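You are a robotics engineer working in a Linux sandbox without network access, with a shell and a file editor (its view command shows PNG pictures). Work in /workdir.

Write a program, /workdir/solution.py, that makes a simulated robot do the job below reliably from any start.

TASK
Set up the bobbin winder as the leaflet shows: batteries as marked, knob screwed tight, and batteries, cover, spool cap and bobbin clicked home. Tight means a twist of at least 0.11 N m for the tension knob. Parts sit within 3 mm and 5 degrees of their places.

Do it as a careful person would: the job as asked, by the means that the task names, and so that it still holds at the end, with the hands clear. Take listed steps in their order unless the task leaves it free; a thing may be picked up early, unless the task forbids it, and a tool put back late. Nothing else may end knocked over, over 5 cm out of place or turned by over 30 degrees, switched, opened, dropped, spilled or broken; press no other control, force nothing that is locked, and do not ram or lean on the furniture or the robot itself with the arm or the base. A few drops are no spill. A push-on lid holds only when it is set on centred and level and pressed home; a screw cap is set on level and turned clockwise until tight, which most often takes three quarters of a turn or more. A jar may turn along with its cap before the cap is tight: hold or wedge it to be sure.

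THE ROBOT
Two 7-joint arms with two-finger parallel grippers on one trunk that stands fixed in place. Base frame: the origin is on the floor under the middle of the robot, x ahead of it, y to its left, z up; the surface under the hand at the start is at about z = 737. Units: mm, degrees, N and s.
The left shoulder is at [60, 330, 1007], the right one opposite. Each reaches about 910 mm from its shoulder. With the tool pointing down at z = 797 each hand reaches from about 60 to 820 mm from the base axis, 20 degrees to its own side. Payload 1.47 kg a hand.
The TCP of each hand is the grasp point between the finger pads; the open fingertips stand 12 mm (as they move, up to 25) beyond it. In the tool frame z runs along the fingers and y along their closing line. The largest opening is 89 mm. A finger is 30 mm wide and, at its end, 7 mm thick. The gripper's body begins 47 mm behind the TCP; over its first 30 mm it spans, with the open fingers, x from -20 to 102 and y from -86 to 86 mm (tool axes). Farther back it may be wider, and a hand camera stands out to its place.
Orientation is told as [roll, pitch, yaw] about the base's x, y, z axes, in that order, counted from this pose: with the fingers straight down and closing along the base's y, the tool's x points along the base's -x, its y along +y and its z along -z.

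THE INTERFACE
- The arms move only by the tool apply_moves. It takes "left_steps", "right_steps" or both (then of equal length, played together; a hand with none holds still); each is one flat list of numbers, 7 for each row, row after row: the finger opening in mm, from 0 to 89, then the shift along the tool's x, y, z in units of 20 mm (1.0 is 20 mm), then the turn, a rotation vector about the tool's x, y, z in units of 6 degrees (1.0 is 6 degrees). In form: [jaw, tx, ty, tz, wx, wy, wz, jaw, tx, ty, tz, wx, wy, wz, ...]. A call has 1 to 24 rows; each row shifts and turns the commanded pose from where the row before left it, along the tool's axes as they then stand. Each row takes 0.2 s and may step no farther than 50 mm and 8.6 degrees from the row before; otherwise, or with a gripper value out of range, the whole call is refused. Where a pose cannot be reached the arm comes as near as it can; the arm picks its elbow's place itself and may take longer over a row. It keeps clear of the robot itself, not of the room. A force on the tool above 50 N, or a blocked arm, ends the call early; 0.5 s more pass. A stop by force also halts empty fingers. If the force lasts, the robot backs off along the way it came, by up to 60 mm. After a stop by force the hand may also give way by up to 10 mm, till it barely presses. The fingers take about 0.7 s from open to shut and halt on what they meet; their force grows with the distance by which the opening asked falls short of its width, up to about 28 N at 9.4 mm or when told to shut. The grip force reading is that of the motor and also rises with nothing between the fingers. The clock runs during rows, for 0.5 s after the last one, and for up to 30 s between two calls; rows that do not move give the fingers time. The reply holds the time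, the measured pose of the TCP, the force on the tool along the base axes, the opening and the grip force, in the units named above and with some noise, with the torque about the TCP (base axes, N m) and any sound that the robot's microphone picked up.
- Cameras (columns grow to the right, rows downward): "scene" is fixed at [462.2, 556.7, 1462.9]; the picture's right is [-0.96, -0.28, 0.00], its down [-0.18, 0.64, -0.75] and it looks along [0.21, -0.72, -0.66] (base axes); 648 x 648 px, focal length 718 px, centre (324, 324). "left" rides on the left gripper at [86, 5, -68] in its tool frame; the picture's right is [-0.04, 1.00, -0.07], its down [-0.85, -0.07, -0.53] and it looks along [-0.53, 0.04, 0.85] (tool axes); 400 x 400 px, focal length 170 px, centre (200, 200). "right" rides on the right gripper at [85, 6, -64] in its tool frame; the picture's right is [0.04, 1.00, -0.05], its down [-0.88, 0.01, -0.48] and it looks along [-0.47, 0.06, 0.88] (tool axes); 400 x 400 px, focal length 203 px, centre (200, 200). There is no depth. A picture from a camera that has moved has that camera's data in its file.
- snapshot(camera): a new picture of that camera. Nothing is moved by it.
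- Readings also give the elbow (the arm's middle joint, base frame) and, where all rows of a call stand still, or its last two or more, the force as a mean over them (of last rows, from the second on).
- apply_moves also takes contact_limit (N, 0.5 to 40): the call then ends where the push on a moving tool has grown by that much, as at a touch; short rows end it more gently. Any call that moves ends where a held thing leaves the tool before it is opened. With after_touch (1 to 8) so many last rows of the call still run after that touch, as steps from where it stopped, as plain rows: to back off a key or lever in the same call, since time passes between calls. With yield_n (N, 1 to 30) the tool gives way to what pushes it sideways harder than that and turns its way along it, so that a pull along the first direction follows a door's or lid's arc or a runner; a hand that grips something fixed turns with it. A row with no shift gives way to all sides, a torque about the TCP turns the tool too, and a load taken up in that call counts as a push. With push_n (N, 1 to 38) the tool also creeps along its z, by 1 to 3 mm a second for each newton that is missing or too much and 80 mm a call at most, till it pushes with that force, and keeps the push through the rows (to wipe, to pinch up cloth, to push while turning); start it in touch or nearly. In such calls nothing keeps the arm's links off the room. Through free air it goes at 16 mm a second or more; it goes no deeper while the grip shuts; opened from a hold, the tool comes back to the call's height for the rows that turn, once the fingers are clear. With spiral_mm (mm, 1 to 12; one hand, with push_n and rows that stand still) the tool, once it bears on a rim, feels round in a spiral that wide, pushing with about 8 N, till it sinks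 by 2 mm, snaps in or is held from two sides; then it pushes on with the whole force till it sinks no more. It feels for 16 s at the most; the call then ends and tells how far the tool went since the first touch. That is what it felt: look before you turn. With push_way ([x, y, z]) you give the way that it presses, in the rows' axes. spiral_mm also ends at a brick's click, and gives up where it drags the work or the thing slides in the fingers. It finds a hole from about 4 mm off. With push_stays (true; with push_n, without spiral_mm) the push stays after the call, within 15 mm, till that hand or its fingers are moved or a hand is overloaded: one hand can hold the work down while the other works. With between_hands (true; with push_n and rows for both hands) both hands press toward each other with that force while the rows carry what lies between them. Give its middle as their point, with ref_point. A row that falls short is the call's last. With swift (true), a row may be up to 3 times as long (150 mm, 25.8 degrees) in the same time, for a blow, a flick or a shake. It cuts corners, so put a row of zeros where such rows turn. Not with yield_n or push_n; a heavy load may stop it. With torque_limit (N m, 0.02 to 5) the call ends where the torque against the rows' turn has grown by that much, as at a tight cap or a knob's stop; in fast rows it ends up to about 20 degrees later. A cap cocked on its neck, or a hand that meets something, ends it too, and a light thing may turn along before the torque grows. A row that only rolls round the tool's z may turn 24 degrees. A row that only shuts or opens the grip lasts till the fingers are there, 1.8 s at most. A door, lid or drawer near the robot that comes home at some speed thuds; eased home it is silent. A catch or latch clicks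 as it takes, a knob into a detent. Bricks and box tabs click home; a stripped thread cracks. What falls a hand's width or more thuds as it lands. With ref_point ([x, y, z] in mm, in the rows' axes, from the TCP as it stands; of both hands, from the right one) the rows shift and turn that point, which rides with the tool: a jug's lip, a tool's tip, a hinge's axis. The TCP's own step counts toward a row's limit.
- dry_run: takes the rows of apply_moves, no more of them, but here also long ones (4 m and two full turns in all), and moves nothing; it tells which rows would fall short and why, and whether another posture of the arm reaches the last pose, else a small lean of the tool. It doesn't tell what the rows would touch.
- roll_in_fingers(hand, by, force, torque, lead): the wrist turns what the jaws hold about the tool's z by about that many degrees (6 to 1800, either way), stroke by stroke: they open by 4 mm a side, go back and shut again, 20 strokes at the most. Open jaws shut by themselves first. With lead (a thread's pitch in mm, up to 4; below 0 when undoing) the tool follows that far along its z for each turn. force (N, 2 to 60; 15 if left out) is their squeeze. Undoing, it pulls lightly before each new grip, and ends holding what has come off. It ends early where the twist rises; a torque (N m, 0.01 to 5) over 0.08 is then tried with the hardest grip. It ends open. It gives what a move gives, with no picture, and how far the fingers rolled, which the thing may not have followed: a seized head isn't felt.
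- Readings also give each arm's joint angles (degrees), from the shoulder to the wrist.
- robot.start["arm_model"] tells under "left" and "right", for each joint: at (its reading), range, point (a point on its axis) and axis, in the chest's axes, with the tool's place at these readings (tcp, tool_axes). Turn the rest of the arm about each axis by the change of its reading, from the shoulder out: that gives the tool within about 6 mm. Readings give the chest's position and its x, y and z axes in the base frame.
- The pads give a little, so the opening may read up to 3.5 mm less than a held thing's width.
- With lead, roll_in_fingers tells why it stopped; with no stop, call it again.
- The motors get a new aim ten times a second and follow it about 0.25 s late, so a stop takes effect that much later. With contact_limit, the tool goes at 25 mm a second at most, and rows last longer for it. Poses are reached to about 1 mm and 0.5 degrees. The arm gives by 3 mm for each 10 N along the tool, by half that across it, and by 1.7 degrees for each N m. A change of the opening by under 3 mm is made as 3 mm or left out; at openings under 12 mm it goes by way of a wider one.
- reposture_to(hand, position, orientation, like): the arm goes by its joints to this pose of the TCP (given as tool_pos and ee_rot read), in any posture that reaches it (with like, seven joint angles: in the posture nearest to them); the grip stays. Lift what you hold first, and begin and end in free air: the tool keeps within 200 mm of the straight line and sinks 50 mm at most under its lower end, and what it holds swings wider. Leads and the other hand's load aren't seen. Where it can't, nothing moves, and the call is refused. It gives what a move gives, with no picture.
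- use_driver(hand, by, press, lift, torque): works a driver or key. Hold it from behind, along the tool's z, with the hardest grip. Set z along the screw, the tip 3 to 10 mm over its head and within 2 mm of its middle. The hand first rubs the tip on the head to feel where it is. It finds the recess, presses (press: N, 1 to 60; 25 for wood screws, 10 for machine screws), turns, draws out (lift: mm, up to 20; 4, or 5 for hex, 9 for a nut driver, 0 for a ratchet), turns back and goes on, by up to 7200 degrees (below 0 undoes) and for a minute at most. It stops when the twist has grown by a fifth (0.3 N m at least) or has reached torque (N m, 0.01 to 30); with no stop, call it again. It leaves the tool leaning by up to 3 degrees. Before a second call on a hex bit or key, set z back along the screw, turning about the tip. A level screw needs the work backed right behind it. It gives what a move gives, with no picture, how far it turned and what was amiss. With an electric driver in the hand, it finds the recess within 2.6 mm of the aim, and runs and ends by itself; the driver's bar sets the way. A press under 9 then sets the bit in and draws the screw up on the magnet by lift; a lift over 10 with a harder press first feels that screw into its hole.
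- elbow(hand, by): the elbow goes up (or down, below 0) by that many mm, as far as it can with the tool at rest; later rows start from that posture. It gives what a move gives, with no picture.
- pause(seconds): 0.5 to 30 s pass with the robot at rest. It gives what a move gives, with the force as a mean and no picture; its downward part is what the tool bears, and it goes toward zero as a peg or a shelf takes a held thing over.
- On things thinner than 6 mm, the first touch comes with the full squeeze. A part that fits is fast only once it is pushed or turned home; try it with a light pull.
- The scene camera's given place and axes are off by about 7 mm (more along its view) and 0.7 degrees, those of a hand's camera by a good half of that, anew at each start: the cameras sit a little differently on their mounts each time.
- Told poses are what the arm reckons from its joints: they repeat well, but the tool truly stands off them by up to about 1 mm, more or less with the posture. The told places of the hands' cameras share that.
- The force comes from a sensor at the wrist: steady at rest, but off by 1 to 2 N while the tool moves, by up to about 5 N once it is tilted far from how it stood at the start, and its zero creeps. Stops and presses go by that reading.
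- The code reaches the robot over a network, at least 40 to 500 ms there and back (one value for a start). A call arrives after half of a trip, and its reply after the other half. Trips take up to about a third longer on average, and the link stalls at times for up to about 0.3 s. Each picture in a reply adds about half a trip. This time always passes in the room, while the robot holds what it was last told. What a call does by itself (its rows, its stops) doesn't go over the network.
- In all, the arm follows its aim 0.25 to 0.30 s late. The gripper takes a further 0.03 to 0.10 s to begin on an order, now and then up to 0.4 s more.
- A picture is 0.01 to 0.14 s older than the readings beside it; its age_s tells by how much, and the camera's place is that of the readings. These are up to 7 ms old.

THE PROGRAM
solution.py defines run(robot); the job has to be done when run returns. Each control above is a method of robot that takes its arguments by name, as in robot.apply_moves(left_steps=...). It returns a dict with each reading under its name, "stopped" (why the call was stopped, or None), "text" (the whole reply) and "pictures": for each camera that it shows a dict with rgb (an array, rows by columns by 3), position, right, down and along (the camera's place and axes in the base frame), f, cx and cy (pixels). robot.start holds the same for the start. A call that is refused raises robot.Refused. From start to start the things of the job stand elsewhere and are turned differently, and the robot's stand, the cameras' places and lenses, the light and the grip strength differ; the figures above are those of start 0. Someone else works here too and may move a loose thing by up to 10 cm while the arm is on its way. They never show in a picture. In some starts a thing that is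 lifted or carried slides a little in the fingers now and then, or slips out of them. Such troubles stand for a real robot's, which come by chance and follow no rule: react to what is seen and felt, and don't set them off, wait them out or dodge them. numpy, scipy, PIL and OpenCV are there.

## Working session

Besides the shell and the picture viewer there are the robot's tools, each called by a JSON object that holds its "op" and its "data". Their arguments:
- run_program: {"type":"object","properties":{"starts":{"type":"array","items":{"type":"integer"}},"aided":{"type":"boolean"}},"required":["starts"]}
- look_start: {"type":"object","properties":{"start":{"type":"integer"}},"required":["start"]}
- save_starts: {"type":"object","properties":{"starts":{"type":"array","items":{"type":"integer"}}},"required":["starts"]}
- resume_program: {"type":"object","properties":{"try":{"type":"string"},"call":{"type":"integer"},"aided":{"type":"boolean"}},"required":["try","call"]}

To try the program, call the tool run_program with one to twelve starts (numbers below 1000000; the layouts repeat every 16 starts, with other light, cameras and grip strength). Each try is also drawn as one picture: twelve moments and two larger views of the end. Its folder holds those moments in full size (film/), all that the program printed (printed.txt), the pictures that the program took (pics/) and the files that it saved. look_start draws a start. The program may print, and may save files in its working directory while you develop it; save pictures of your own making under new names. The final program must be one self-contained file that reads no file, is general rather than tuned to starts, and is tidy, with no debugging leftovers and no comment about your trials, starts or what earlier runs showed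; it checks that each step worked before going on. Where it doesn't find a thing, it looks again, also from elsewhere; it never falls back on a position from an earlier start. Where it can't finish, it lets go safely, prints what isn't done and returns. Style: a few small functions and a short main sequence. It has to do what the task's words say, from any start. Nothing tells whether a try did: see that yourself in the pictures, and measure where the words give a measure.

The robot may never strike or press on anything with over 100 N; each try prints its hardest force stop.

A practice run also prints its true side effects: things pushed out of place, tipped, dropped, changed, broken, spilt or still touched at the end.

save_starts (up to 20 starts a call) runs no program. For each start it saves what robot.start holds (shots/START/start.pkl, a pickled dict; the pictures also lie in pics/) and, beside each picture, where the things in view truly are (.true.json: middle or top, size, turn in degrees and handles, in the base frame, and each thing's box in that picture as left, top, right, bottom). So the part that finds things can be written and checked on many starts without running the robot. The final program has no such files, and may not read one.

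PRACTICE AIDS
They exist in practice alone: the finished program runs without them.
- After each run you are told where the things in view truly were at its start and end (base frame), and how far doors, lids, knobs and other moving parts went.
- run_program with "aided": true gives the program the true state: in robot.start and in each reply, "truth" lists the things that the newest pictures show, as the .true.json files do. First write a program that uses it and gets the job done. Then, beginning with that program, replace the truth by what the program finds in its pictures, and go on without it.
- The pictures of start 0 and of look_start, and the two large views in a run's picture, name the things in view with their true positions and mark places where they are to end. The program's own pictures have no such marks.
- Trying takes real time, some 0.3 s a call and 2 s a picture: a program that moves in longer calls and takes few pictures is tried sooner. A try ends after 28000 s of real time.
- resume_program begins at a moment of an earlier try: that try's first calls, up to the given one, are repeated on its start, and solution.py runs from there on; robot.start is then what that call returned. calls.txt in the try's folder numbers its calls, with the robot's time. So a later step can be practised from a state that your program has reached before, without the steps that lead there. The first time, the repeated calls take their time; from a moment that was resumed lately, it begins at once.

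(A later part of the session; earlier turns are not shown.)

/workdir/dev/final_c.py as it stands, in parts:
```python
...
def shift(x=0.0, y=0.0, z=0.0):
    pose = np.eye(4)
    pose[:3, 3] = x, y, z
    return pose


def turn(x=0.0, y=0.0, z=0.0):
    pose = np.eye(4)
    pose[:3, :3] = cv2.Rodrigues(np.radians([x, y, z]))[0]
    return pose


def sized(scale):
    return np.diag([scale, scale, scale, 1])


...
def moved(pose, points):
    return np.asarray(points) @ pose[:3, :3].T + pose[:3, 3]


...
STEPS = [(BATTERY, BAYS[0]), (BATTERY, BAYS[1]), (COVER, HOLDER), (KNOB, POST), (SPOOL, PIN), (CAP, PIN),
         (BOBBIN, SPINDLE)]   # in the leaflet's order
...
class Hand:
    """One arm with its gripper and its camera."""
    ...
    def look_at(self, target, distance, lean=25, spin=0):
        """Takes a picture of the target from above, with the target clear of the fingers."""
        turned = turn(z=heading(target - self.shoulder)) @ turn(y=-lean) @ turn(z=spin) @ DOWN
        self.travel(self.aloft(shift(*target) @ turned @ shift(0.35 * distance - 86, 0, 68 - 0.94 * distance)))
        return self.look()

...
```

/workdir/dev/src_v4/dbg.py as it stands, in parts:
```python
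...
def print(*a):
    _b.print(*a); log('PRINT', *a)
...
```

{"op": "run_program", "data": {"starts": [500000,510001,520002,530003,540004,550005,560006,570007,580008,590009,600010,610011]}}

```text
start 500000: the program ran to its end; ended at 811 s after 408 calls; force stops 0; side effects: none; picture: runs/035_start500000/film.png
truly, at the start (base frame, mm): large thread spool middle [736.0, -309.0, 773.0], turned -158.0 degrees; battery middle [735.0, 109.0, 758.0], turned 171.0 degrees; battery middle [736.0, 170.0, 758.0], turned -176.0 degrees; battery cover middle [846.0, 117.0, 763.0], turned 104.0 degrees; tension knob middle [655.0, -282.0, 755.0], turned 18.0 degrees; spool cap middle [726.0, -362.0, 754.0], turned 96.0 degrees; large bobbin middle [612.0, -336.0, 751.0], turned -119.0 degrees; orange thread reel middle [612.0, 661.0, 754.0], turned -99.0 degrees; bobbin winder middle [688.0, -86.0, 791.0], turned -99.0 degrees
truly, at the end (base frame, mm): large thread spool middle [669.0, -13.0, 798.0], turned -138.0 degrees; battery cover middle [719.0, -91.0, 786.0], turned 80.0 degrees; tension knob middle [656.0, -77.0, 789.0], turned -11.0 degrees; spool cap middle [669.0, -13.0, 834.0], turned 116.0 degrees; large bobbin middle [649.0, -142.0, 790.0], turned -102.0 degrees; bobbin winder middle [688.0, -86.0, 791.0], turned -100.0 degrees; green-edged project board middle [708.0, -89.0, 743.0], turned -99.0 degrees

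start 510001: the program ran to its end; ended at 949 s after 505 calls; force stops 0; side effects: none; picture: runs/035_start510001/film.png
truly, at the start (base frame, mm): large thread spool middle [734.0, -202.0, 773.0], turned 47.0 degrees; battery middle [629.0, 186.0, 759.0], turned 3.0 degrees; battery middle [625.0, 269.0, 759.0], turned 3.0 degrees; battery cover middle [716.0, 242.0, 763.0], turned 23.0 degrees; tension knob middle [636.0, -267.0, 755.0], turned -127.0 degrees; spool cap middle [716.0, -271.0, 755.0], turned 65.0 degrees; large bobbin middle [611.0, -202.0, 752.0], turned -126.0 degrees; bobbin winder middle [620.0, -11.0, 791.0], turned -87.0 degrees; green-edged project board middle [638.0, -10.0, 744.0], turned -87.0 degrees
truly, at the end (base frame, mm): large thread spool middle [587.0, 55.0, 798.0], turned 31.0 degrees; battery middle [652.0, -36.0, 785.0], turned -87.0 degrees; battery cover middle [651.0, -9.0, 786.0], turned -87.0 degrees; tension knob middle [588.0, -9.0, 789.0], turned 115.0 degrees; spool cap middle [587.0, 55.0, 833.0], turned 102.0 degrees; large bobbin middle [595.0, -73.0, 790.0], turned -103.0 degrees; bobbin winder middle [620.0, -11.0, 791.0], turned -87.0 degrees; green-edged project board middle [639.0, -10.0, 744.0], turned -87.0 degrees; pattern binder middle [878.0, -498.0, 908.0], turned -79.0 degrees
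Trouble with the battery: stopped in row 10 (left hand): the held thing left the tool
Trouble with the cover: stopped in row 4 (left hand): the held thing left the tool
Trouble with the cover: stopped in row 7 (left hand): the held thing left the tool

start 520002: the program ran to its end; ended at 832 s after 413 calls; force stops 0; side effects: none; picture: runs/035_start520002/film.png
truly, at the start (base frame, mm): large thread spool middle [701.0, -297.0, 767.0], turned -165.0 degrees; battery middle [664.0, 100.0, 752.0], turned 176.0 degrees; battery middle [670.0, 184.0, 752.0], turned 176.0 degrees; battery cover middle [762.0, 142.0, 757.0], turned -109.0 degrees; tension knob middle [613.0, -259.0, 748.0], turned 86.0 degrees; spool cap middle [691.0, -355.0, 748.0], turned 162.0 degrees; large bobbin middle [603.0, -377.0, 745.0], turned -108.0 degrees; orange thread reel middle [482.0, 643.0, 749.0], turned -94.0 degrees; bobbin winder middle [632.0, -94.0, 787.0], turned -94.0 degrees; green-edged project board middle [651.0, -95.0, 736.0], turned -94.0 degrees; case middle [691.0, 654.0, 756.0], turned -94.0 degrees
truly, at the end (base frame, mm): large thread spool middle [604.0, -20.0, 794.0], turned -149.0 degrees; battery cover middle [665.0, -97.0, 782.0], turned -94.0 degrees; tension knob middle [598.0, -89.0, 785.0], turned -39.0 degrees; spool cap middle [604.0, -20.0, 832.0], turned -163.0 degrees; large bobbin middle [597.0, -158.0, 786.0], turned -89.0 degrees; bobbin winder middle [632.0, -95.0, 787.0], turned -94.0 degrees; green-edged project board middle [652.0, -95.0, 736.0], turned -94.0 degrees

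start 530003: the program ran to its end; ended at 837 s after 428 calls; force stops 0; side effects: none; picture: runs/035_start530003/film.png
truly, at the start (base frame, mm): large thread spool middle [747.0, -170.0, 780.0], turned 9.0 degrees; battery middle [641.0, 229.0, 765.0], turned -174.0 degrees; battery middle [633.0, 313.0, 765.0], turned 6.0 degrees; battery cover middle [747.0, 274.0, 769.0], turned -68.0 degrees; tension knob middle [662.0, -159.0, 761.0], turned -59.0 degrees; spool cap middle [757.0, -244.0, 761.0], turned 87.0 degrees; large bobbin middle [650.0, -227.0, 758.0], turned 72.0 degrees; bobbin winder middle [642.0, 30.0, 799.0], turned -84.0 degrees; green-edged project board middle [660.0, 32.0, 749.0], turned -84.0 degrees
truly, at the end (base frame, mm): large thread spool middle [604.0, 97.0, 806.0], turned 34.0 degrees; battery middle [676.0, 6.0, 793.0], turned -84.0 degrees; battery cover middle [674.0, 33.0, 794.0], turned -84.0 degrees; tension knob middle [608.0, 30.0, 796.0], turned 38.0 degrees; spool cap middle [603.0, 97.0, 842.0], turned 138.0 degrees; large bobbin middle [618.0, -37.0, 798.0], turned 101.0 degrees; bobbin winder middle [642.0, 30.0, 799.0], turned -84.0 degrees; green-edged project board middle [661.0, 32.0, 749.0], turned -84.0 degrees

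start 540004: the program ran to its end; ended at 874 s after 453 calls; force stops 0; side effects: none; picture: runs/035_start540004/film.png
truly, at the start (base frame, mm): large thread spool middle [743.0, -180.0, 766.0], turned 168.0 degrees; battery middle [702.0, 223.0, 752.0], turned 175.0 degrees; battery middle [709.0, 306.0, 752.0], turned -5.0 degrees; battery cover middle [803.0, 251.0, 756.0], turned 12.0 degrees; tension knob middle [640.0, -157.0, 749.0], turned -26.0 degrees; spool cap middle [723.0, -231.0, 748.0], turned 100.0 degrees; large bobbin middle [608.0, -206.0, 745.0], turned -135.0 degrees; orange thread reel middle [534.0, 772.0, 749.0], turned -95.0 degrees; case middle [743.0, 778.0, 757.0], turned -95.0 degrees
truly, at the end (base frame, mm): large thread spool middle [642.0, 99.0, 790.0], turned -162.0 degrees; battery cover middle [694.0, 29.0, 779.0], turned -95.0 degrees; tension knob middle [634.0, 37.0, 781.0], turned 23.0 degrees; spool cap middle [642.0, 99.0, 823.0], turned 133.0 degrees; large bobbin middle [632.0, -25.0, 782.0], turned -121.0 degrees; bobbin winder middle [665.0, 32.0, 783.0], turned -95.0 degrees; green-edged project board middle [684.0, 30.0, 737.0], turned -95.0 degrees
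Trouble with the bobbin: the bobbin is not between the fingers

start 550005: the program ran to its end; ended at 845 s after 464 calls; force stops 0; side effects: none; picture: runs/035_start550005/film.png
truly, at the start (base frame, mm): large thread spool middle [760.0, -229.0, 783.0], turned -113.0 degrees; battery middle [755.0, 165.0, 768.0], turned 172.0 degrees; battery middle [767.0, 249.0, 768.0], turned -8.0 degrees; battery cover middle [869.0, 185.0, 773.0], turned -80.0 degrees; tension knob middle [661.0, -207.0, 764.0], turned 58.0 degrees; spool cap middle [766.0, -302.0, 764.0], turned 76.0 degrees; large bobbin middle [639.0, -282.0, 761.0], turned -62.0 degrees; orange thread reel middle [611.0, 717.0, 764.0], turned -98.0 degrees; case middle [821.0, 714.0, 771.0], turned -98.0 degrees; bobbin winder middle [708.0, -28.0, 803.0], turned -98.0 degrees
truly, at the end (base frame, mm): large thread spool middle [687.0, 48.0, 810.0], turned -86.0 degrees; battery middle [737.0, -61.0, 797.0], turned -98.0 degrees; battery cover middle [741.0, -33.0, 798.0], turned -98.0 degrees; tension knob middle [674.0, -20.0, 801.0], turned 93.0 degrees; spool cap middle [686.0, 48.0, 848.0], turned 115.0 degrees; large bobbin middle [669.0, -89.0, 802.0], turned -53.0 degrees; bobbin winder middle [709.0, -28.0, 803.0], turned -98.0 degrees
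Trouble with the bobbin: stopped in row 8 (right hand): the held thing left the tool

start 560006: the program ran to its end; ended at 946 s after 486 calls; force stops 0; side effects: none; picture: runs/035_start560006/film.png
truly, at the start (base frame, mm): large thread spool middle [739.0, -205.0, 768.0], turned 166.0 degrees; battery middle [714.0, 196.0, 754.0], turned -9.0 degrees; battery middle [725.0, 279.0, 754.0], turned -7.0 degrees; battery cover middle [821.0, 219.0, 758.0], turned 68.0 degrees; tension knob middle [617.0, -185.0, 750.0], turned -142.0 degrees; spool cap middle [712.0, -290.0, 749.0], turned -61.0 degrees; large bobbin middle [608.0, -265.0, 746.0], turned -20.0 degrees; orange thread reel middle [565.0, 750.0, 750.0], turned -97.0 degrees
truly, at the end (base frame, mm): large thread spool middle [650.0, 78.0, 793.0], turned -169.0 degrees; battery cover middle [703.0, 2.0, 782.0], turned 83.0 degrees; spool cap middle [649.0, 78.0, 829.0], turned -43.0 degrees; large bobbin middle [634.0, -53.0, 786.0], turned 2.0 degrees; bobbin winder middle [671.0, 6.0, 787.0], turned -97.0 degrees; pattern binder middle [851.0, -538.0, 882.0], turned -90.0 degrees
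Trouble with the spool cap: stopped in row 9 (right hand): the held thing left the tool
Trouble with the spool cap: stopped in row 6 (right hand): the held thing left the tool

start 570007: the program ran to its end; ended at 898 s after 449 calls; force stops 0; side effects: none; picture: runs/035_start570007/film.png
truly, at the start (base frame, mm): large thread spool middle [722.0, -263.0, 783.0], turned 56.0 degrees; battery middle [656.0, 153.0, 769.0], turned 1.0 degrees; battery middle [655.0, 241.0, 769.0], turned 1.0 degrees; battery cover middle [736.0, 213.0, 773.0], turned -107.0 degrees; tension knob middle [640.0, -227.0, 765.0], turned 174.0 degrees; spool cap middle [734.0, -352.0, 765.0], turned 122.0 degrees; large bobbin middle [654.0, -309.0, 762.0], turned 3.0 degrees; bobbin winder middle [640.0, -51.0, 802.0], turned -89.0 degrees; green-edged project board middle [659.0, -51.0, 754.0], turned -89.0 degrees
truly, at the end (base frame, mm): large thread spool middle [610.0, 17.0, 808.0], turned 88.0 degrees; battery cover middle [672.0, -50.0, 796.0], turned 91.0 degrees; tension knob middle [608.0, -48.0, 799.0], turned 157.0 degrees; spool cap middle [609.0, 17.0, 843.0], turned 167.0 degrees; large bobbin middle [612.0, -113.0, 801.0], turned 17.0 degrees; bobbin winder middle [641.0, -50.0, 802.0], turned -89.0 degrees; green-edged project board middle [659.0, -51.0, 754.0], turned -89.0 degrees

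start 580008: the program ran to its end; ended at 886 s after 434 calls; force stops 0; side effects: none; picture: runs/035_start580008/film.png
truly, at the start (base frame, mm): large thread spool middle [754.0, -207.0, 767.0], turned 102.0 degrees; battery middle [747.0, 181.0, 753.0], turned -8.0 degrees; battery middle [760.0, 264.0, 753.0], turned -10.0 degrees; battery cover middle [847.0, 195.0, 757.0], turned -95.0 degrees; tension knob middle [643.0, -194.0, 749.0], turned -21.0 degrees; spool cap middle [728.0, -288.0, 748.0], turned -179.0 degrees; large bobbin middle [637.0, -259.0, 745.0], turned 14.0 degrees; orange thread reel middle [616.0, 737.0, 750.0], turned -99.0 degrees
truly, at the end (base frame, mm): large thread spool middle [676.0, 66.0, 794.0], turned 135.0 degrees; battery cover middle [729.0, -15.0, 782.0], turned -99.0 degrees; tension knob middle [663.0, -1.0, 784.0], turned 131.0 degrees; spool cap middle [676.0, 65.0, 831.0], turned -141.0 degrees; large bobbin middle [656.0, -69.0, 786.0], turned 22.0 degrees

start 590009: the program ran to its end; ended at 1007 s after 428 calls; force stops 0; side effects: none; picture: runs/035_start590009/film.png
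truly, at the start (base frame, mm): large thread spool middle [738.0, -248.0, 772.0], turned -141.0 degrees; battery middle [658.0, 154.0, 757.0], turned 177.0 degrees; battery middle [659.0, 239.0, 757.0], turned 180.0 degrees; battery cover middle [754.0, 191.0, 762.0], turned 33.0 degrees; tension knob middle [642.0, -225.0, 753.0], turned -17.0 degrees; spool cap middle [711.0, -334.0, 753.0], turned 106.0 degrees; large bobbin middle [637.0, -318.0, 750.0], turned 114.0 degrees; orange thread reel middle [445.0, 683.0, 755.0], turned -90.0 degrees; bobbin winder middle [637.0, -44.0, 791.0], turned -90.0 degrees; green-edged project board middle [657.0, -44.0, 741.0], turned -90.0 degrees; case middle [653.0, 706.0, 760.0], turned -90.0 degrees
truly, at the end (base frame, mm): large thread spool middle [608.0, 27.0, 798.0], turned -150.0 degrees; battery cover middle [671.0, -45.0, 786.0], turned -91.0 degrees; tension knob middle [604.0, -41.0, 789.0], turned 63.0 degrees; spool cap middle [608.0, 26.0, 834.0], turned 136.0 degrees; large bobbin middle [607.0, -108.0, 790.0], turned 138.0 degrees; bobbin winder middle [639.0, -44.0, 791.0], turned -91.0 degrees; green-edged project board middle [657.0, -44.0, 741.0], turned -90.0 degrees

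start 600010: the program ran to its end; ended at 1014 s after 459 calls; force stops 0; side effects: none; picture: runs/035_start600010/film.png
truly, at the start (base frame, mm): large thread spool middle [762.0, -210.0, 766.0], turned 70.0 degrees; battery middle [745.0, 210.0, 751.0], turned 173.0 degrees; battery middle [756.0, 298.0, 751.0], turned 173.0 degrees; battery cover middle [844.0, 254.0, 756.0], turned -146.0 degrees; tension knob middle [680.0, -183.0, 747.0], turned -67.0 degrees; spool cap middle [775.0, -268.0, 747.0], turned -176.0 degrees; large bobbin middle [631.0, -272.0, 744.0], turned -93.0 degrees; orange thread reel middle [593.0, 752.0, 748.0], turned -97.0 degrees
truly, at the end (base frame, mm): large thread spool middle [679.0, 81.0, 792.0], turned 106.0 degrees; battery cover middle [733.0, 3.0, 780.0], turned 82.0 degrees; tension knob middle [668.0, 15.0, 782.0], turned 83.0 degrees; spool cap middle [679.0, 80.0, 828.0], turned -176.0 degrees; large bobbin middle [663.0, -52.0, 784.0], turned -69.0 degrees
Trouble with the cover: stopped in row 6 (left hand): the held thing left the tool

start 610011: the program ran to its end; ended at 949 s after 508 calls; force stops 0; side effects: none; picture: runs/035_start610011/film.png
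truly, at the start (base frame, mm): large thread spool middle [730.0, -153.0, 768.0], turned -126.0 degrees; battery middle [643.0, 232.0, 753.0], turned -175.0 degrees; battery middle [636.0, 318.0, 753.0], turned -175.0 degrees; battery cover middle [737.0, 278.0, 758.0], turned -171.0 degrees; tension knob middle [620.0, -160.0, 750.0], turned -84.0 degrees; spool cap middle [764.0, -217.0, 749.0], turned 139.0 degrees; large bobbin middle [627.0, -239.0, 746.0], turned -154.0 degrees; bobbin winder middle [640.0, 27.0, 788.0], turned -85.0 degrees; green-edged project board middle [659.0, 29.0, 738.0], turned -85.0 degrees
truly, at the end (base frame, mm): large thread spool middle [602.0, 96.0, 795.0], turned -100.0 degrees; battery cover middle [672.0, 30.0, 782.0], turned 95.0 degrees; spool cap middle [602.0, 95.0, 832.0], turned 162.0 degrees; bobbin winder middle [640.0, 27.0, 788.0], turned -86.0 degrees; green-edged project board middle [660.0, 29.0, 738.0], turned -85.0 degrees
Trouble with the battery: stopped in row 5 (left hand): the held thing left the tool
Trouble with the battery: stopped in row 4 (left hand): the held thing left the tool
```

```bash
cd /workdir; python3 dev/ver.py 35; python3 - <<'EOF'
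import cv2
im=cv2.imread('/workdir/pics/ver35.png'); cv2.imwrite('/workdir/pics/ver35s.png',cv2.resize(im,None,fx=.72,fy=.72,interpolation=cv2.INTER_AREA))
import glob,numpy as np
F=sorted(f for f in glob.glob('/workdir/runs/035_start540004/pics/*.png') if '/000_' not in f); print(len(F))
cv2.imwrite('/workdir/pics/v.png',np.hstack([cv2.resize(cv2.imread(F[i]),(280,280),interpolation=cv2.INTER_AREA) for i in (-10,-9,-5,-4)]))
EOF
cmp solution.py runs/035_start610011/solution.py && echo same
```

```text
60
same
```

View /workdir/pics/ver35s.png

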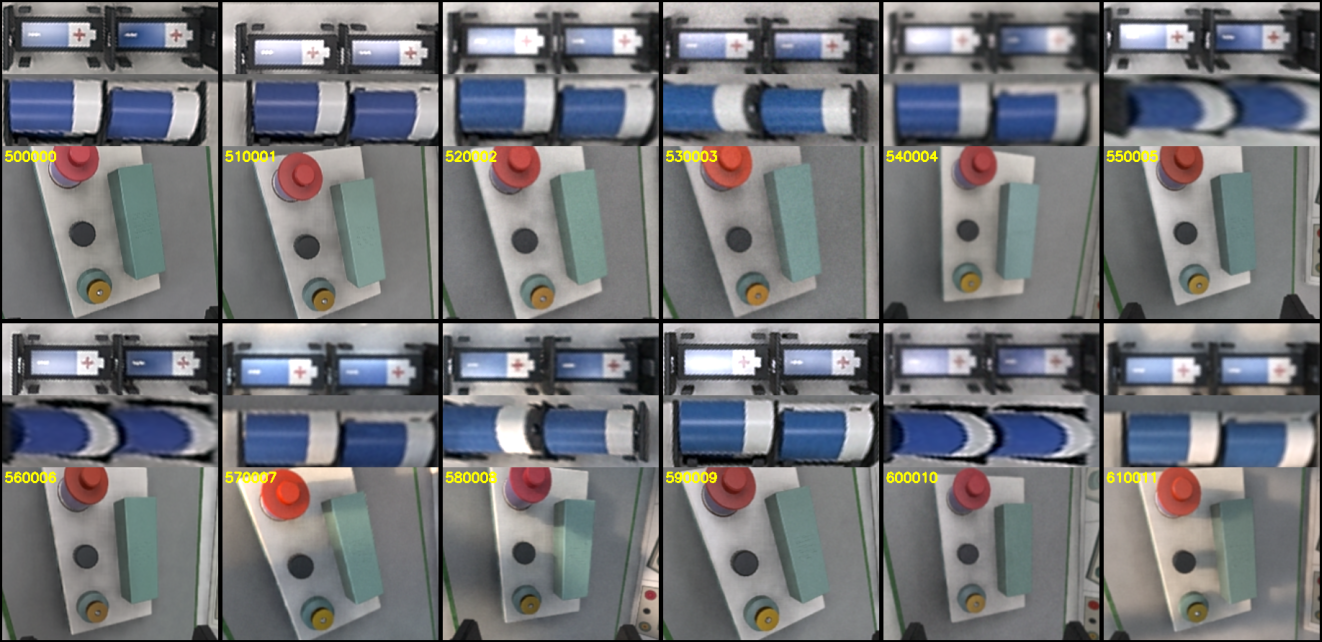

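View /workdir/pics/v.png

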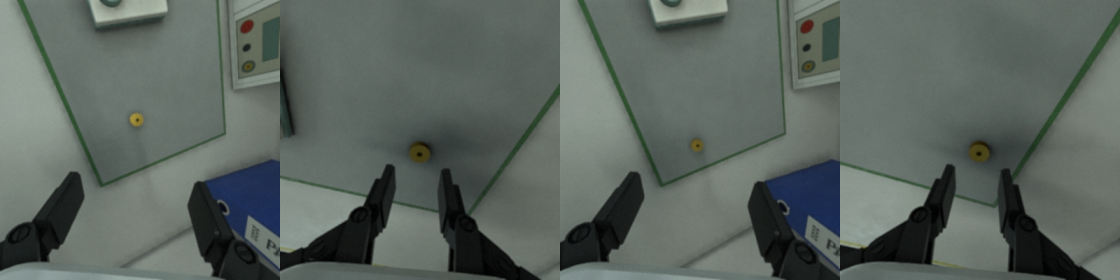

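{"op": "run_program", "data": {"starts": [620012,630013,640014,650015]}}

```text
start 620012: the program ran to its end; ended at 974 s after 446 calls; force stops 0; side effects: none; picture: runs/036_start620012/film.png
truly, at the start (base frame, mm): large thread spool middle [711.0, -307.0, 777.0], turned 19.0 degrees; battery middle [740.0, 77.0, 762.0], turned 169.0 degrees; battery middle [756.0, 159.0, 762.0], turned 170.0 degrees; battery cover middle [843.0, 123.0, 766.0], turned 42.0 degrees; tension knob middle [641.0, -268.0, 758.0], turned 132.0 degrees; spool cap middle [698.0, -376.0, 757.0], turned 26.0 degrees; large bobbin middle [621.0, -389.0, 754.0], turned -75.0 degrees; bobbin winder middle [683.0, -110.0, 797.0], turned -101.0 degrees; green-edged project board middle [701.0, -114.0, 745.0], turned -101.0 degrees
truly, at the end (base frame, mm): large thread spool middle [665.0, -31.0, 804.0], turned 40.0 degrees; battery middle [710.0, -144.0, 791.0], turned -101.0 degrees; battery middle [721.0, -88.0, 791.0], turned -100.0 degrees; battery cover middle [716.0, -116.0, 792.0], turned 79.0 degrees; tension knob middle [649.0, -100.0, 794.0], turned 152.0 degrees; spool cap middle [664.0, -32.0, 842.0], turned 55.0 degrees; large bobbin middle [640.0, -169.0, 796.0], turned -56.0 degrees; bobbin winder middle [683.0, -110.0, 797.0], turned -101.0 degrees; green-edged project board middle [702.0, -114.0, 745.0], turned -101.0 degrees

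start 630013: the program ran to its end; ended at 835 s after 443 calls; force stops 0; side effects: none; picture: runs/036_start630013/film.png
truly, at the start (base frame, mm): large thread spool middle [684.0, -242.0, 769.0], turned -154.0 degrees; battery middle [631.0, 168.0, 754.0], turned -1.0 degrees; battery middle [618.0, 256.0, 754.0], turned 175.0 degrees; battery cover middle [737.0, 185.0, 759.0], turned 132.0 degrees; tension knob middle [567.0, -235.0, 750.0], turned -74.0 degrees; spool cap middle [696.0, -350.0, 750.0], turned -62.0 degrees; large bobbin middle [592.0, -287.0, 747.0], turned -135.0 degrees; bobbin winder middle [607.0, -37.0, 788.0], turned -91.0 degrees; green-edged project board middle [627.0, -37.0, 739.0], turned -91.0 degrees
truly, at the end (base frame, mm): large thread spool middle [577.0, 34.0, 795.0], turned -140.0 degrees; battery middle [639.0, -65.0, 782.0], turned -91.0 degrees; battery cover middle [639.0, -37.0, 783.0], turned -91.0 degrees; tension knob middle [574.0, -33.0, 786.0], turned 173.0 degrees; spool cap middle [577.0, 34.0, 831.0], turned -13.0 degrees; large bobbin middle [576.0, -100.0, 787.0], turned -127.0 degrees; bobbin winder middle [607.0, -37.0, 788.0], turned -91.0 degrees; green-edged project board middle [627.0, -37.0, 739.0], turned -91.0 degrees

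start 640014: the program ran to its end; ended at 861 s after 462 calls; force stops 0; side effects: none; picture: runs/036_start640014/film.png
truly, at the start (base frame, mm): large thread spool middle [729.0, -199.0, 772.0], turned 4.0 degrees; battery middle [650.0, 211.0, 756.0], turned -177.0 degrees; battery middle [645.0, 297.0, 756.0], turned -177.0 degrees; battery cover middle [723.0, 247.0, 761.0], turned 95.0 degrees; tension knob middle [639.0, -196.0, 752.0], turned 85.0 degrees; spool cap middle [749.0, -287.0, 752.0], turned 36.0 degrees; large bobbin middle [639.0, -237.0, 749.0], turned -57.0 degrees; orange thread reel middle [402.0, 720.0, 752.0], turned -87.0 degrees; case middle [608.0, 757.0, 762.0], turned -87.0 degrees
truly, at the end (base frame, mm): battery cover middle [678.0, 8.0, 787.0], turned 93.0 degrees; bobbin winder middle [644.0, 7.0, 792.0], turned -87.0 degrees; green-edged project board middle [663.0, 8.0, 740.0], turned -87.0 degrees
Trouble with the spool cap: stopped in row 7 (right hand): the held thing left the tool

start 650015: the program ran to its end; ended at 823 s after 459 calls; force stops 0; side effects: none; picture: runs/036_start650015/film.png
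truly, at the start (base frame, mm): large thread spool middle [710.0, -294.0, 778.0], turned -143.0 degrees; battery middle [668.0, 106.0, 765.0], turned 177.0 degrees; battery middle [673.0, 191.0, 765.0], turned -3.0 degrees; battery cover middle [762.0, 158.0, 769.0], turned 174.0 degrees; tension knob middle [620.0, -352.0, 761.0], turned 84.0 degrees; spool cap middle [694.0, -361.0, 761.0], turned -52.0 degrees; large bobbin middle [625.0, -281.0, 758.0], turned -160.0 degrees; bobbin winder middle [637.0, -91.0, 796.0], turned -93.0 degrees; green-edged project board middle [655.0, -93.0, 750.0], turned -93.0 degrees
truly, at the end (base frame, mm): large thread spool middle [607.0, -23.0, 802.0], turned 179.0 degrees; battery cover middle [658.0, -94.0, 791.0], turned 84.0 degrees; large bobbin middle [595.0, -147.0, 795.0], turned -144.0 degrees; bobbin winder middle [629.0, -91.0, 796.0], turned -96.0 degrees; green-edged project board middle [656.0, -92.0, 750.0], turned -93.0 degrees
```

```bash
cd /workdir && python3 dev/ver.py 36 && python3 -c "
import cv2
im=cv2.imread('pics/ver36.png'); cv2.imwrite('pics/ver36s.png',cv2.resize(im,None,fx=.72,fy=.72,interpolation=cv2.INTER_AREA))"; cat runs/03[56]_*/printed.txt | grep -c 'left the tool'; grep -l 'left the tool' runs/03[56]_*/printed.txt | wc -l; cat runs/03[56]_*/printed.txt | grep -v 'left the tool' | grep .; cmp solution.py dev/final_c.py && echo final
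```

```text
10
6
Trouble with the bobbin: the bobbin is not between the fingers
final
```

View /workdir/pics/ver36s.png

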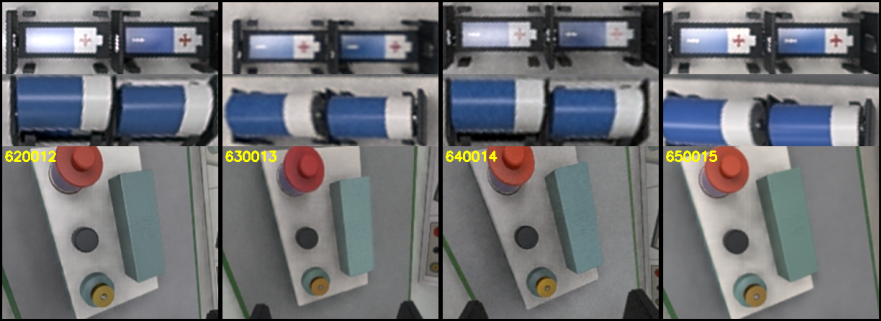

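```bash
cd /workdir && cmp solution.py dev/final_c.py && cat >> solution.py <<'EOF'


def run(robot):
    hand = Hand(robot, "right")
    hand.look_at(np.array([640, -20, 770.]), 330, spin=55)
    T = {t['name']: t for t in robot.snapshot(camera="right")["truth"]}
    W = T['bobbin winder']
    Tw = shift(*W['centre'][:2], W['foot_top_z'][0]) @ turn(z=W['yaw'] + 90) @ sized(W['size'][0] / 200)
    for name, (part, spot) in zip(('battery cover', 'tension knob', 'large thread spool', 'spool cap', 'large bobbin'), STEPS[2:]):
        print(part.name, 'off', round(norm(T[name]['centre'] - moved(Tw, (*spot, part.seat + part.top / 2))), 1), 'tilt', T[name]['tilt'], end='; ')
EOF
for d in runs/035_start560006 runs/035_start610011 runs/036_start640014 runs/036_start650015; do tail -1 $d/calls.txt; done
```

```text
486 946.4 s apply_moves
508 949.0 s apply_moves
462 860.8 s apply_moves
459 822.9 s apply_moves
```

{"op": "resume_program", "data": {"try": "036_start640014", "call": 462, "aided": true}}

```text
start 640014: the program ran to its end; ended at 865 s after 4 calls; force stops 0; side effects: none; picture: runs/037_start640014/film.png
truly, at the start (base frame, mm): large thread spool middle [729.0, -199.0, 772.0], turned 4.0 degrees; battery middle [650.0, 211.0, 756.0], turned -177.0 degrees; battery middle [645.0, 297.0, 756.0], turned -177.0 degrees; battery cover middle [723.0, 247.0, 761.0], turned 95.0 degrees; tension knob middle [639.0, -196.0, 752.0], turned 85.0 degrees; spool cap middle [749.0, -287.0, 752.0], turned 36.0 degrees; large bobbin middle [639.0, -237.0, 749.0], turned -57.0 degrees; orange thread reel middle [402.0, 720.0, 752.0], turned -87.0 degrees; case middle [608.0, 757.0, 762.0], turned -87.0 degrees
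truly, at the end (base frame, mm): large thread spool middle [606.0, 79.0, 800.0], turned 32.0 degrees; battery middle [679.0, -21.0, 786.0], turned -87.0 degrees; battery middle [676.0, 38.0, 786.0], turned -87.0 degrees; battery cover middle [678.0, 8.0, 787.0], turned 93.0 degrees; tension knob middle [608.0, 8.0, 790.0], turned -71.0 degrees; spool cap middle [606.0, 79.0, 838.0], turned 70.0 degrees; large bobbin middle [616.0, -63.0, 791.0], turned -36.0 degrees; bobbin winder middle [644.0, 7.0, 792.0], turned -87.0 degrees; green-edged project board middle [663.0, 8.0, 740.0], turned -87.0 degrees; bobbin winder leaflet middle [939.0, -35.0, 867.0], turned -88.0 degrees; orange thread reel middle [402.0, 720.0, 752.0], turned -87.0 degrees
cover off 0.8 tilt 0; tension knob off 0.4 tilt 0; spool off 0.7 tilt 0; spool cap off 0.9 tilt 0; bobbin off 0.8 tilt 0;
```

{"op": "resume_program", "data": {"try": "036_start650015", "call": 459, "aided": true}}

```text
start 650015: the program ran to its end; ended at 826 s after 4 calls; force stops 0; side effects: none; picture: runs/038_start650015/film.png
truly, at the start (base frame, mm): large thread spool middle [710.0, -294.0, 778.0], turned -143.0 degrees; battery middle [668.0, 106.0, 765.0], turned 177.0 degrees; battery middle [673.0, 191.0, 765.0], turned -3.0 degrees; battery cover middle [762.0, 158.0, 769.0], turned 174.0 degrees; tension knob middle [620.0, -352.0, 761.0], turned 84.0 degrees; spool cap middle [694.0, -361.0, 761.0], turned -52.0 degrees; large bobbin middle [625.0, -281.0, 758.0], turned -160.0 degrees; bobbin winder middle [637.0, -91.0, 796.0], turned -93.0 degrees; green-edged project board middle [655.0, -93.0, 750.0], turned -93.0 degrees
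truly, at the end (base frame, mm): large thread spool middle [607.0, -23.0, 802.0], turned 179.0 degrees; battery middle [656.0, -119.0, 791.0], turned -95.0 degrees; battery middle [661.0, -68.0, 791.0], turned -96.0 degrees; battery cover middle [658.0, -94.0, 791.0], turned 84.0 degrees; tension knob middle [598.0, -84.0, 794.0], turned -170.0 degrees; spool cap middle [606.0, -23.0, 836.0], turned -61.0 degrees; large bobbin middle [595.0, -147.0, 795.0], turned -144.0 degrees; bobbin winder middle [629.0, -91.0, 796.0], turned -96.0 degrees; green-edged project board middle [656.0, -92.0, 750.0], turned -93.0 degrees; bobbin winder leaflet middle [939.0, -151.0, 877.0], turned -95.0 degrees
cover off 0.9 tilt 0; tension knob off 1.1 tilt 0; spool off 0.8 tilt 0; spool cap off 0.9 tilt 0; bobbin off 0.6 tilt 0;
```

{"op": "resume_program", "data": {"try": "035_start610011", "call": 508, "aided": true}}

```text
start 610011: the program ran to its end; ended at 954 s after 4 calls; force stops 0; side effects: none; picture: runs/039_start610011/film.png
truly, at the start (base frame, mm): large thread spool middle [730.0, -153.0, 768.0], turned -126.0 degrees; battery middle [643.0, 232.0, 753.0], turned -175.0 degrees; battery middle [636.0, 318.0, 753.0], turned -175.0 degrees; battery cover middle [737.0, 278.0, 758.0], turned -171.0 degrees; tension knob middle [620.0, -160.0, 750.0], turned -84.0 degrees; spool cap middle [764.0, -217.0, 749.0], turned 139.0 degrees; large bobbin middle [627.0, -239.0, 746.0], turned -154.0 degrees; bobbin winder middle [640.0, 27.0, 788.0], turned -85.0 degrees; green-edged project board middle [659.0, 29.0, 738.0], turned -85.0 degrees
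truly, at the end (base frame, mm): large thread spool middle [602.0, 96.0, 795.0], turned -100.0 degrees; battery middle [675.0, 2.0, 782.0], turned -85.0 degrees; battery middle [670.0, 58.0, 782.0], turned -85.0 degrees; battery cover middle [672.0, 30.0, 782.0], turned 95.0 degrees; tension knob middle [606.0, 28.0, 785.0], turned -55.0 degrees; spool cap middle [602.0, 95.0, 832.0], turned 162.0 degrees; large bobbin middle [615.0, -40.0, 787.0], turned -151.0 degrees; bobbin winder middle [640.0, 27.0, 788.0], turned -86.0 degrees; green-edged project board middle [660.0, 29.0, 738.0], turned -85.0 degrees; bobbin winder leaflet middle [931.0, 61.0, 864.0], turned -85.0 degrees
cover off 0.9 tilt 0; tension knob off 0.5 tilt 0; spool off 1.5 tilt 0; spool cap off 1.3 tilt 0; bobbin off 1.0 tilt 0;
```

{"op": "resume_program", "data": {"try": "035_start560006", "call": 486, "aided": true}}

```text
start 560006: the program ran to its end; ended at 950 s after 4 calls; force stops 0; side effects: none; picture: runs/040_start560006/film.png
truly, at the start (base frame, mm): large thread spool middle [739.0, -205.0, 768.0], turned 166.0 degrees; battery middle [714.0, 196.0, 754.0], turned -9.0 degrees; battery middle [725.0, 279.0, 754.0], turned -7.0 degrees; battery cover middle [821.0, 219.0, 758.0], turned 68.0 degrees; tension knob middle [617.0, -185.0, 750.0], turned -142.0 degrees; spool cap middle [712.0, -290.0, 749.0], turned -61.0 degrees; large bobbin middle [608.0, -265.0, 746.0], turned -20.0 degrees; orange thread reel middle [565.0, 750.0, 750.0], turned -97.0 degrees
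truly, at the end (base frame, mm): large thread spool middle [650.0, 78.0, 793.0], turned -169.0 degrees; battery middle [699.0, -25.0, 781.0], turned -96.0 degrees; battery cover middle [703.0, 2.0, 782.0], turned 83.0 degrees; tension knob middle [639.0, 13.0, 784.0], turned 102.0 degrees; spool cap middle [649.0, 78.0, 829.0], turned -43.0 degrees; large bobbin middle [634.0, -53.0, 786.0], turned 2.0 degrees; bobbin winder middle [671.0, 6.0, 787.0], turned -97.0 degrees; green-edged project board middle [690.0, 3.0, 738.0], turned -97.0 degrees
cover off 0.7 tilt 0; tension knob off 1.0 tilt 0; spool off 1.7 tilt 0; spool cap off 0.9 tilt 0; bobbin off 0.3 tilt 0;
```

```bash
cd /workdir && cp dev/final_c.py solution.py && cmp solution.py runs/036_start620012/solution.py && python3 -c "import solution" && echo "restored: same as the tried version" && grep -cE 'truth|pickle|open\(' solution.py
```

```text
restored: same as the tried version
0
```

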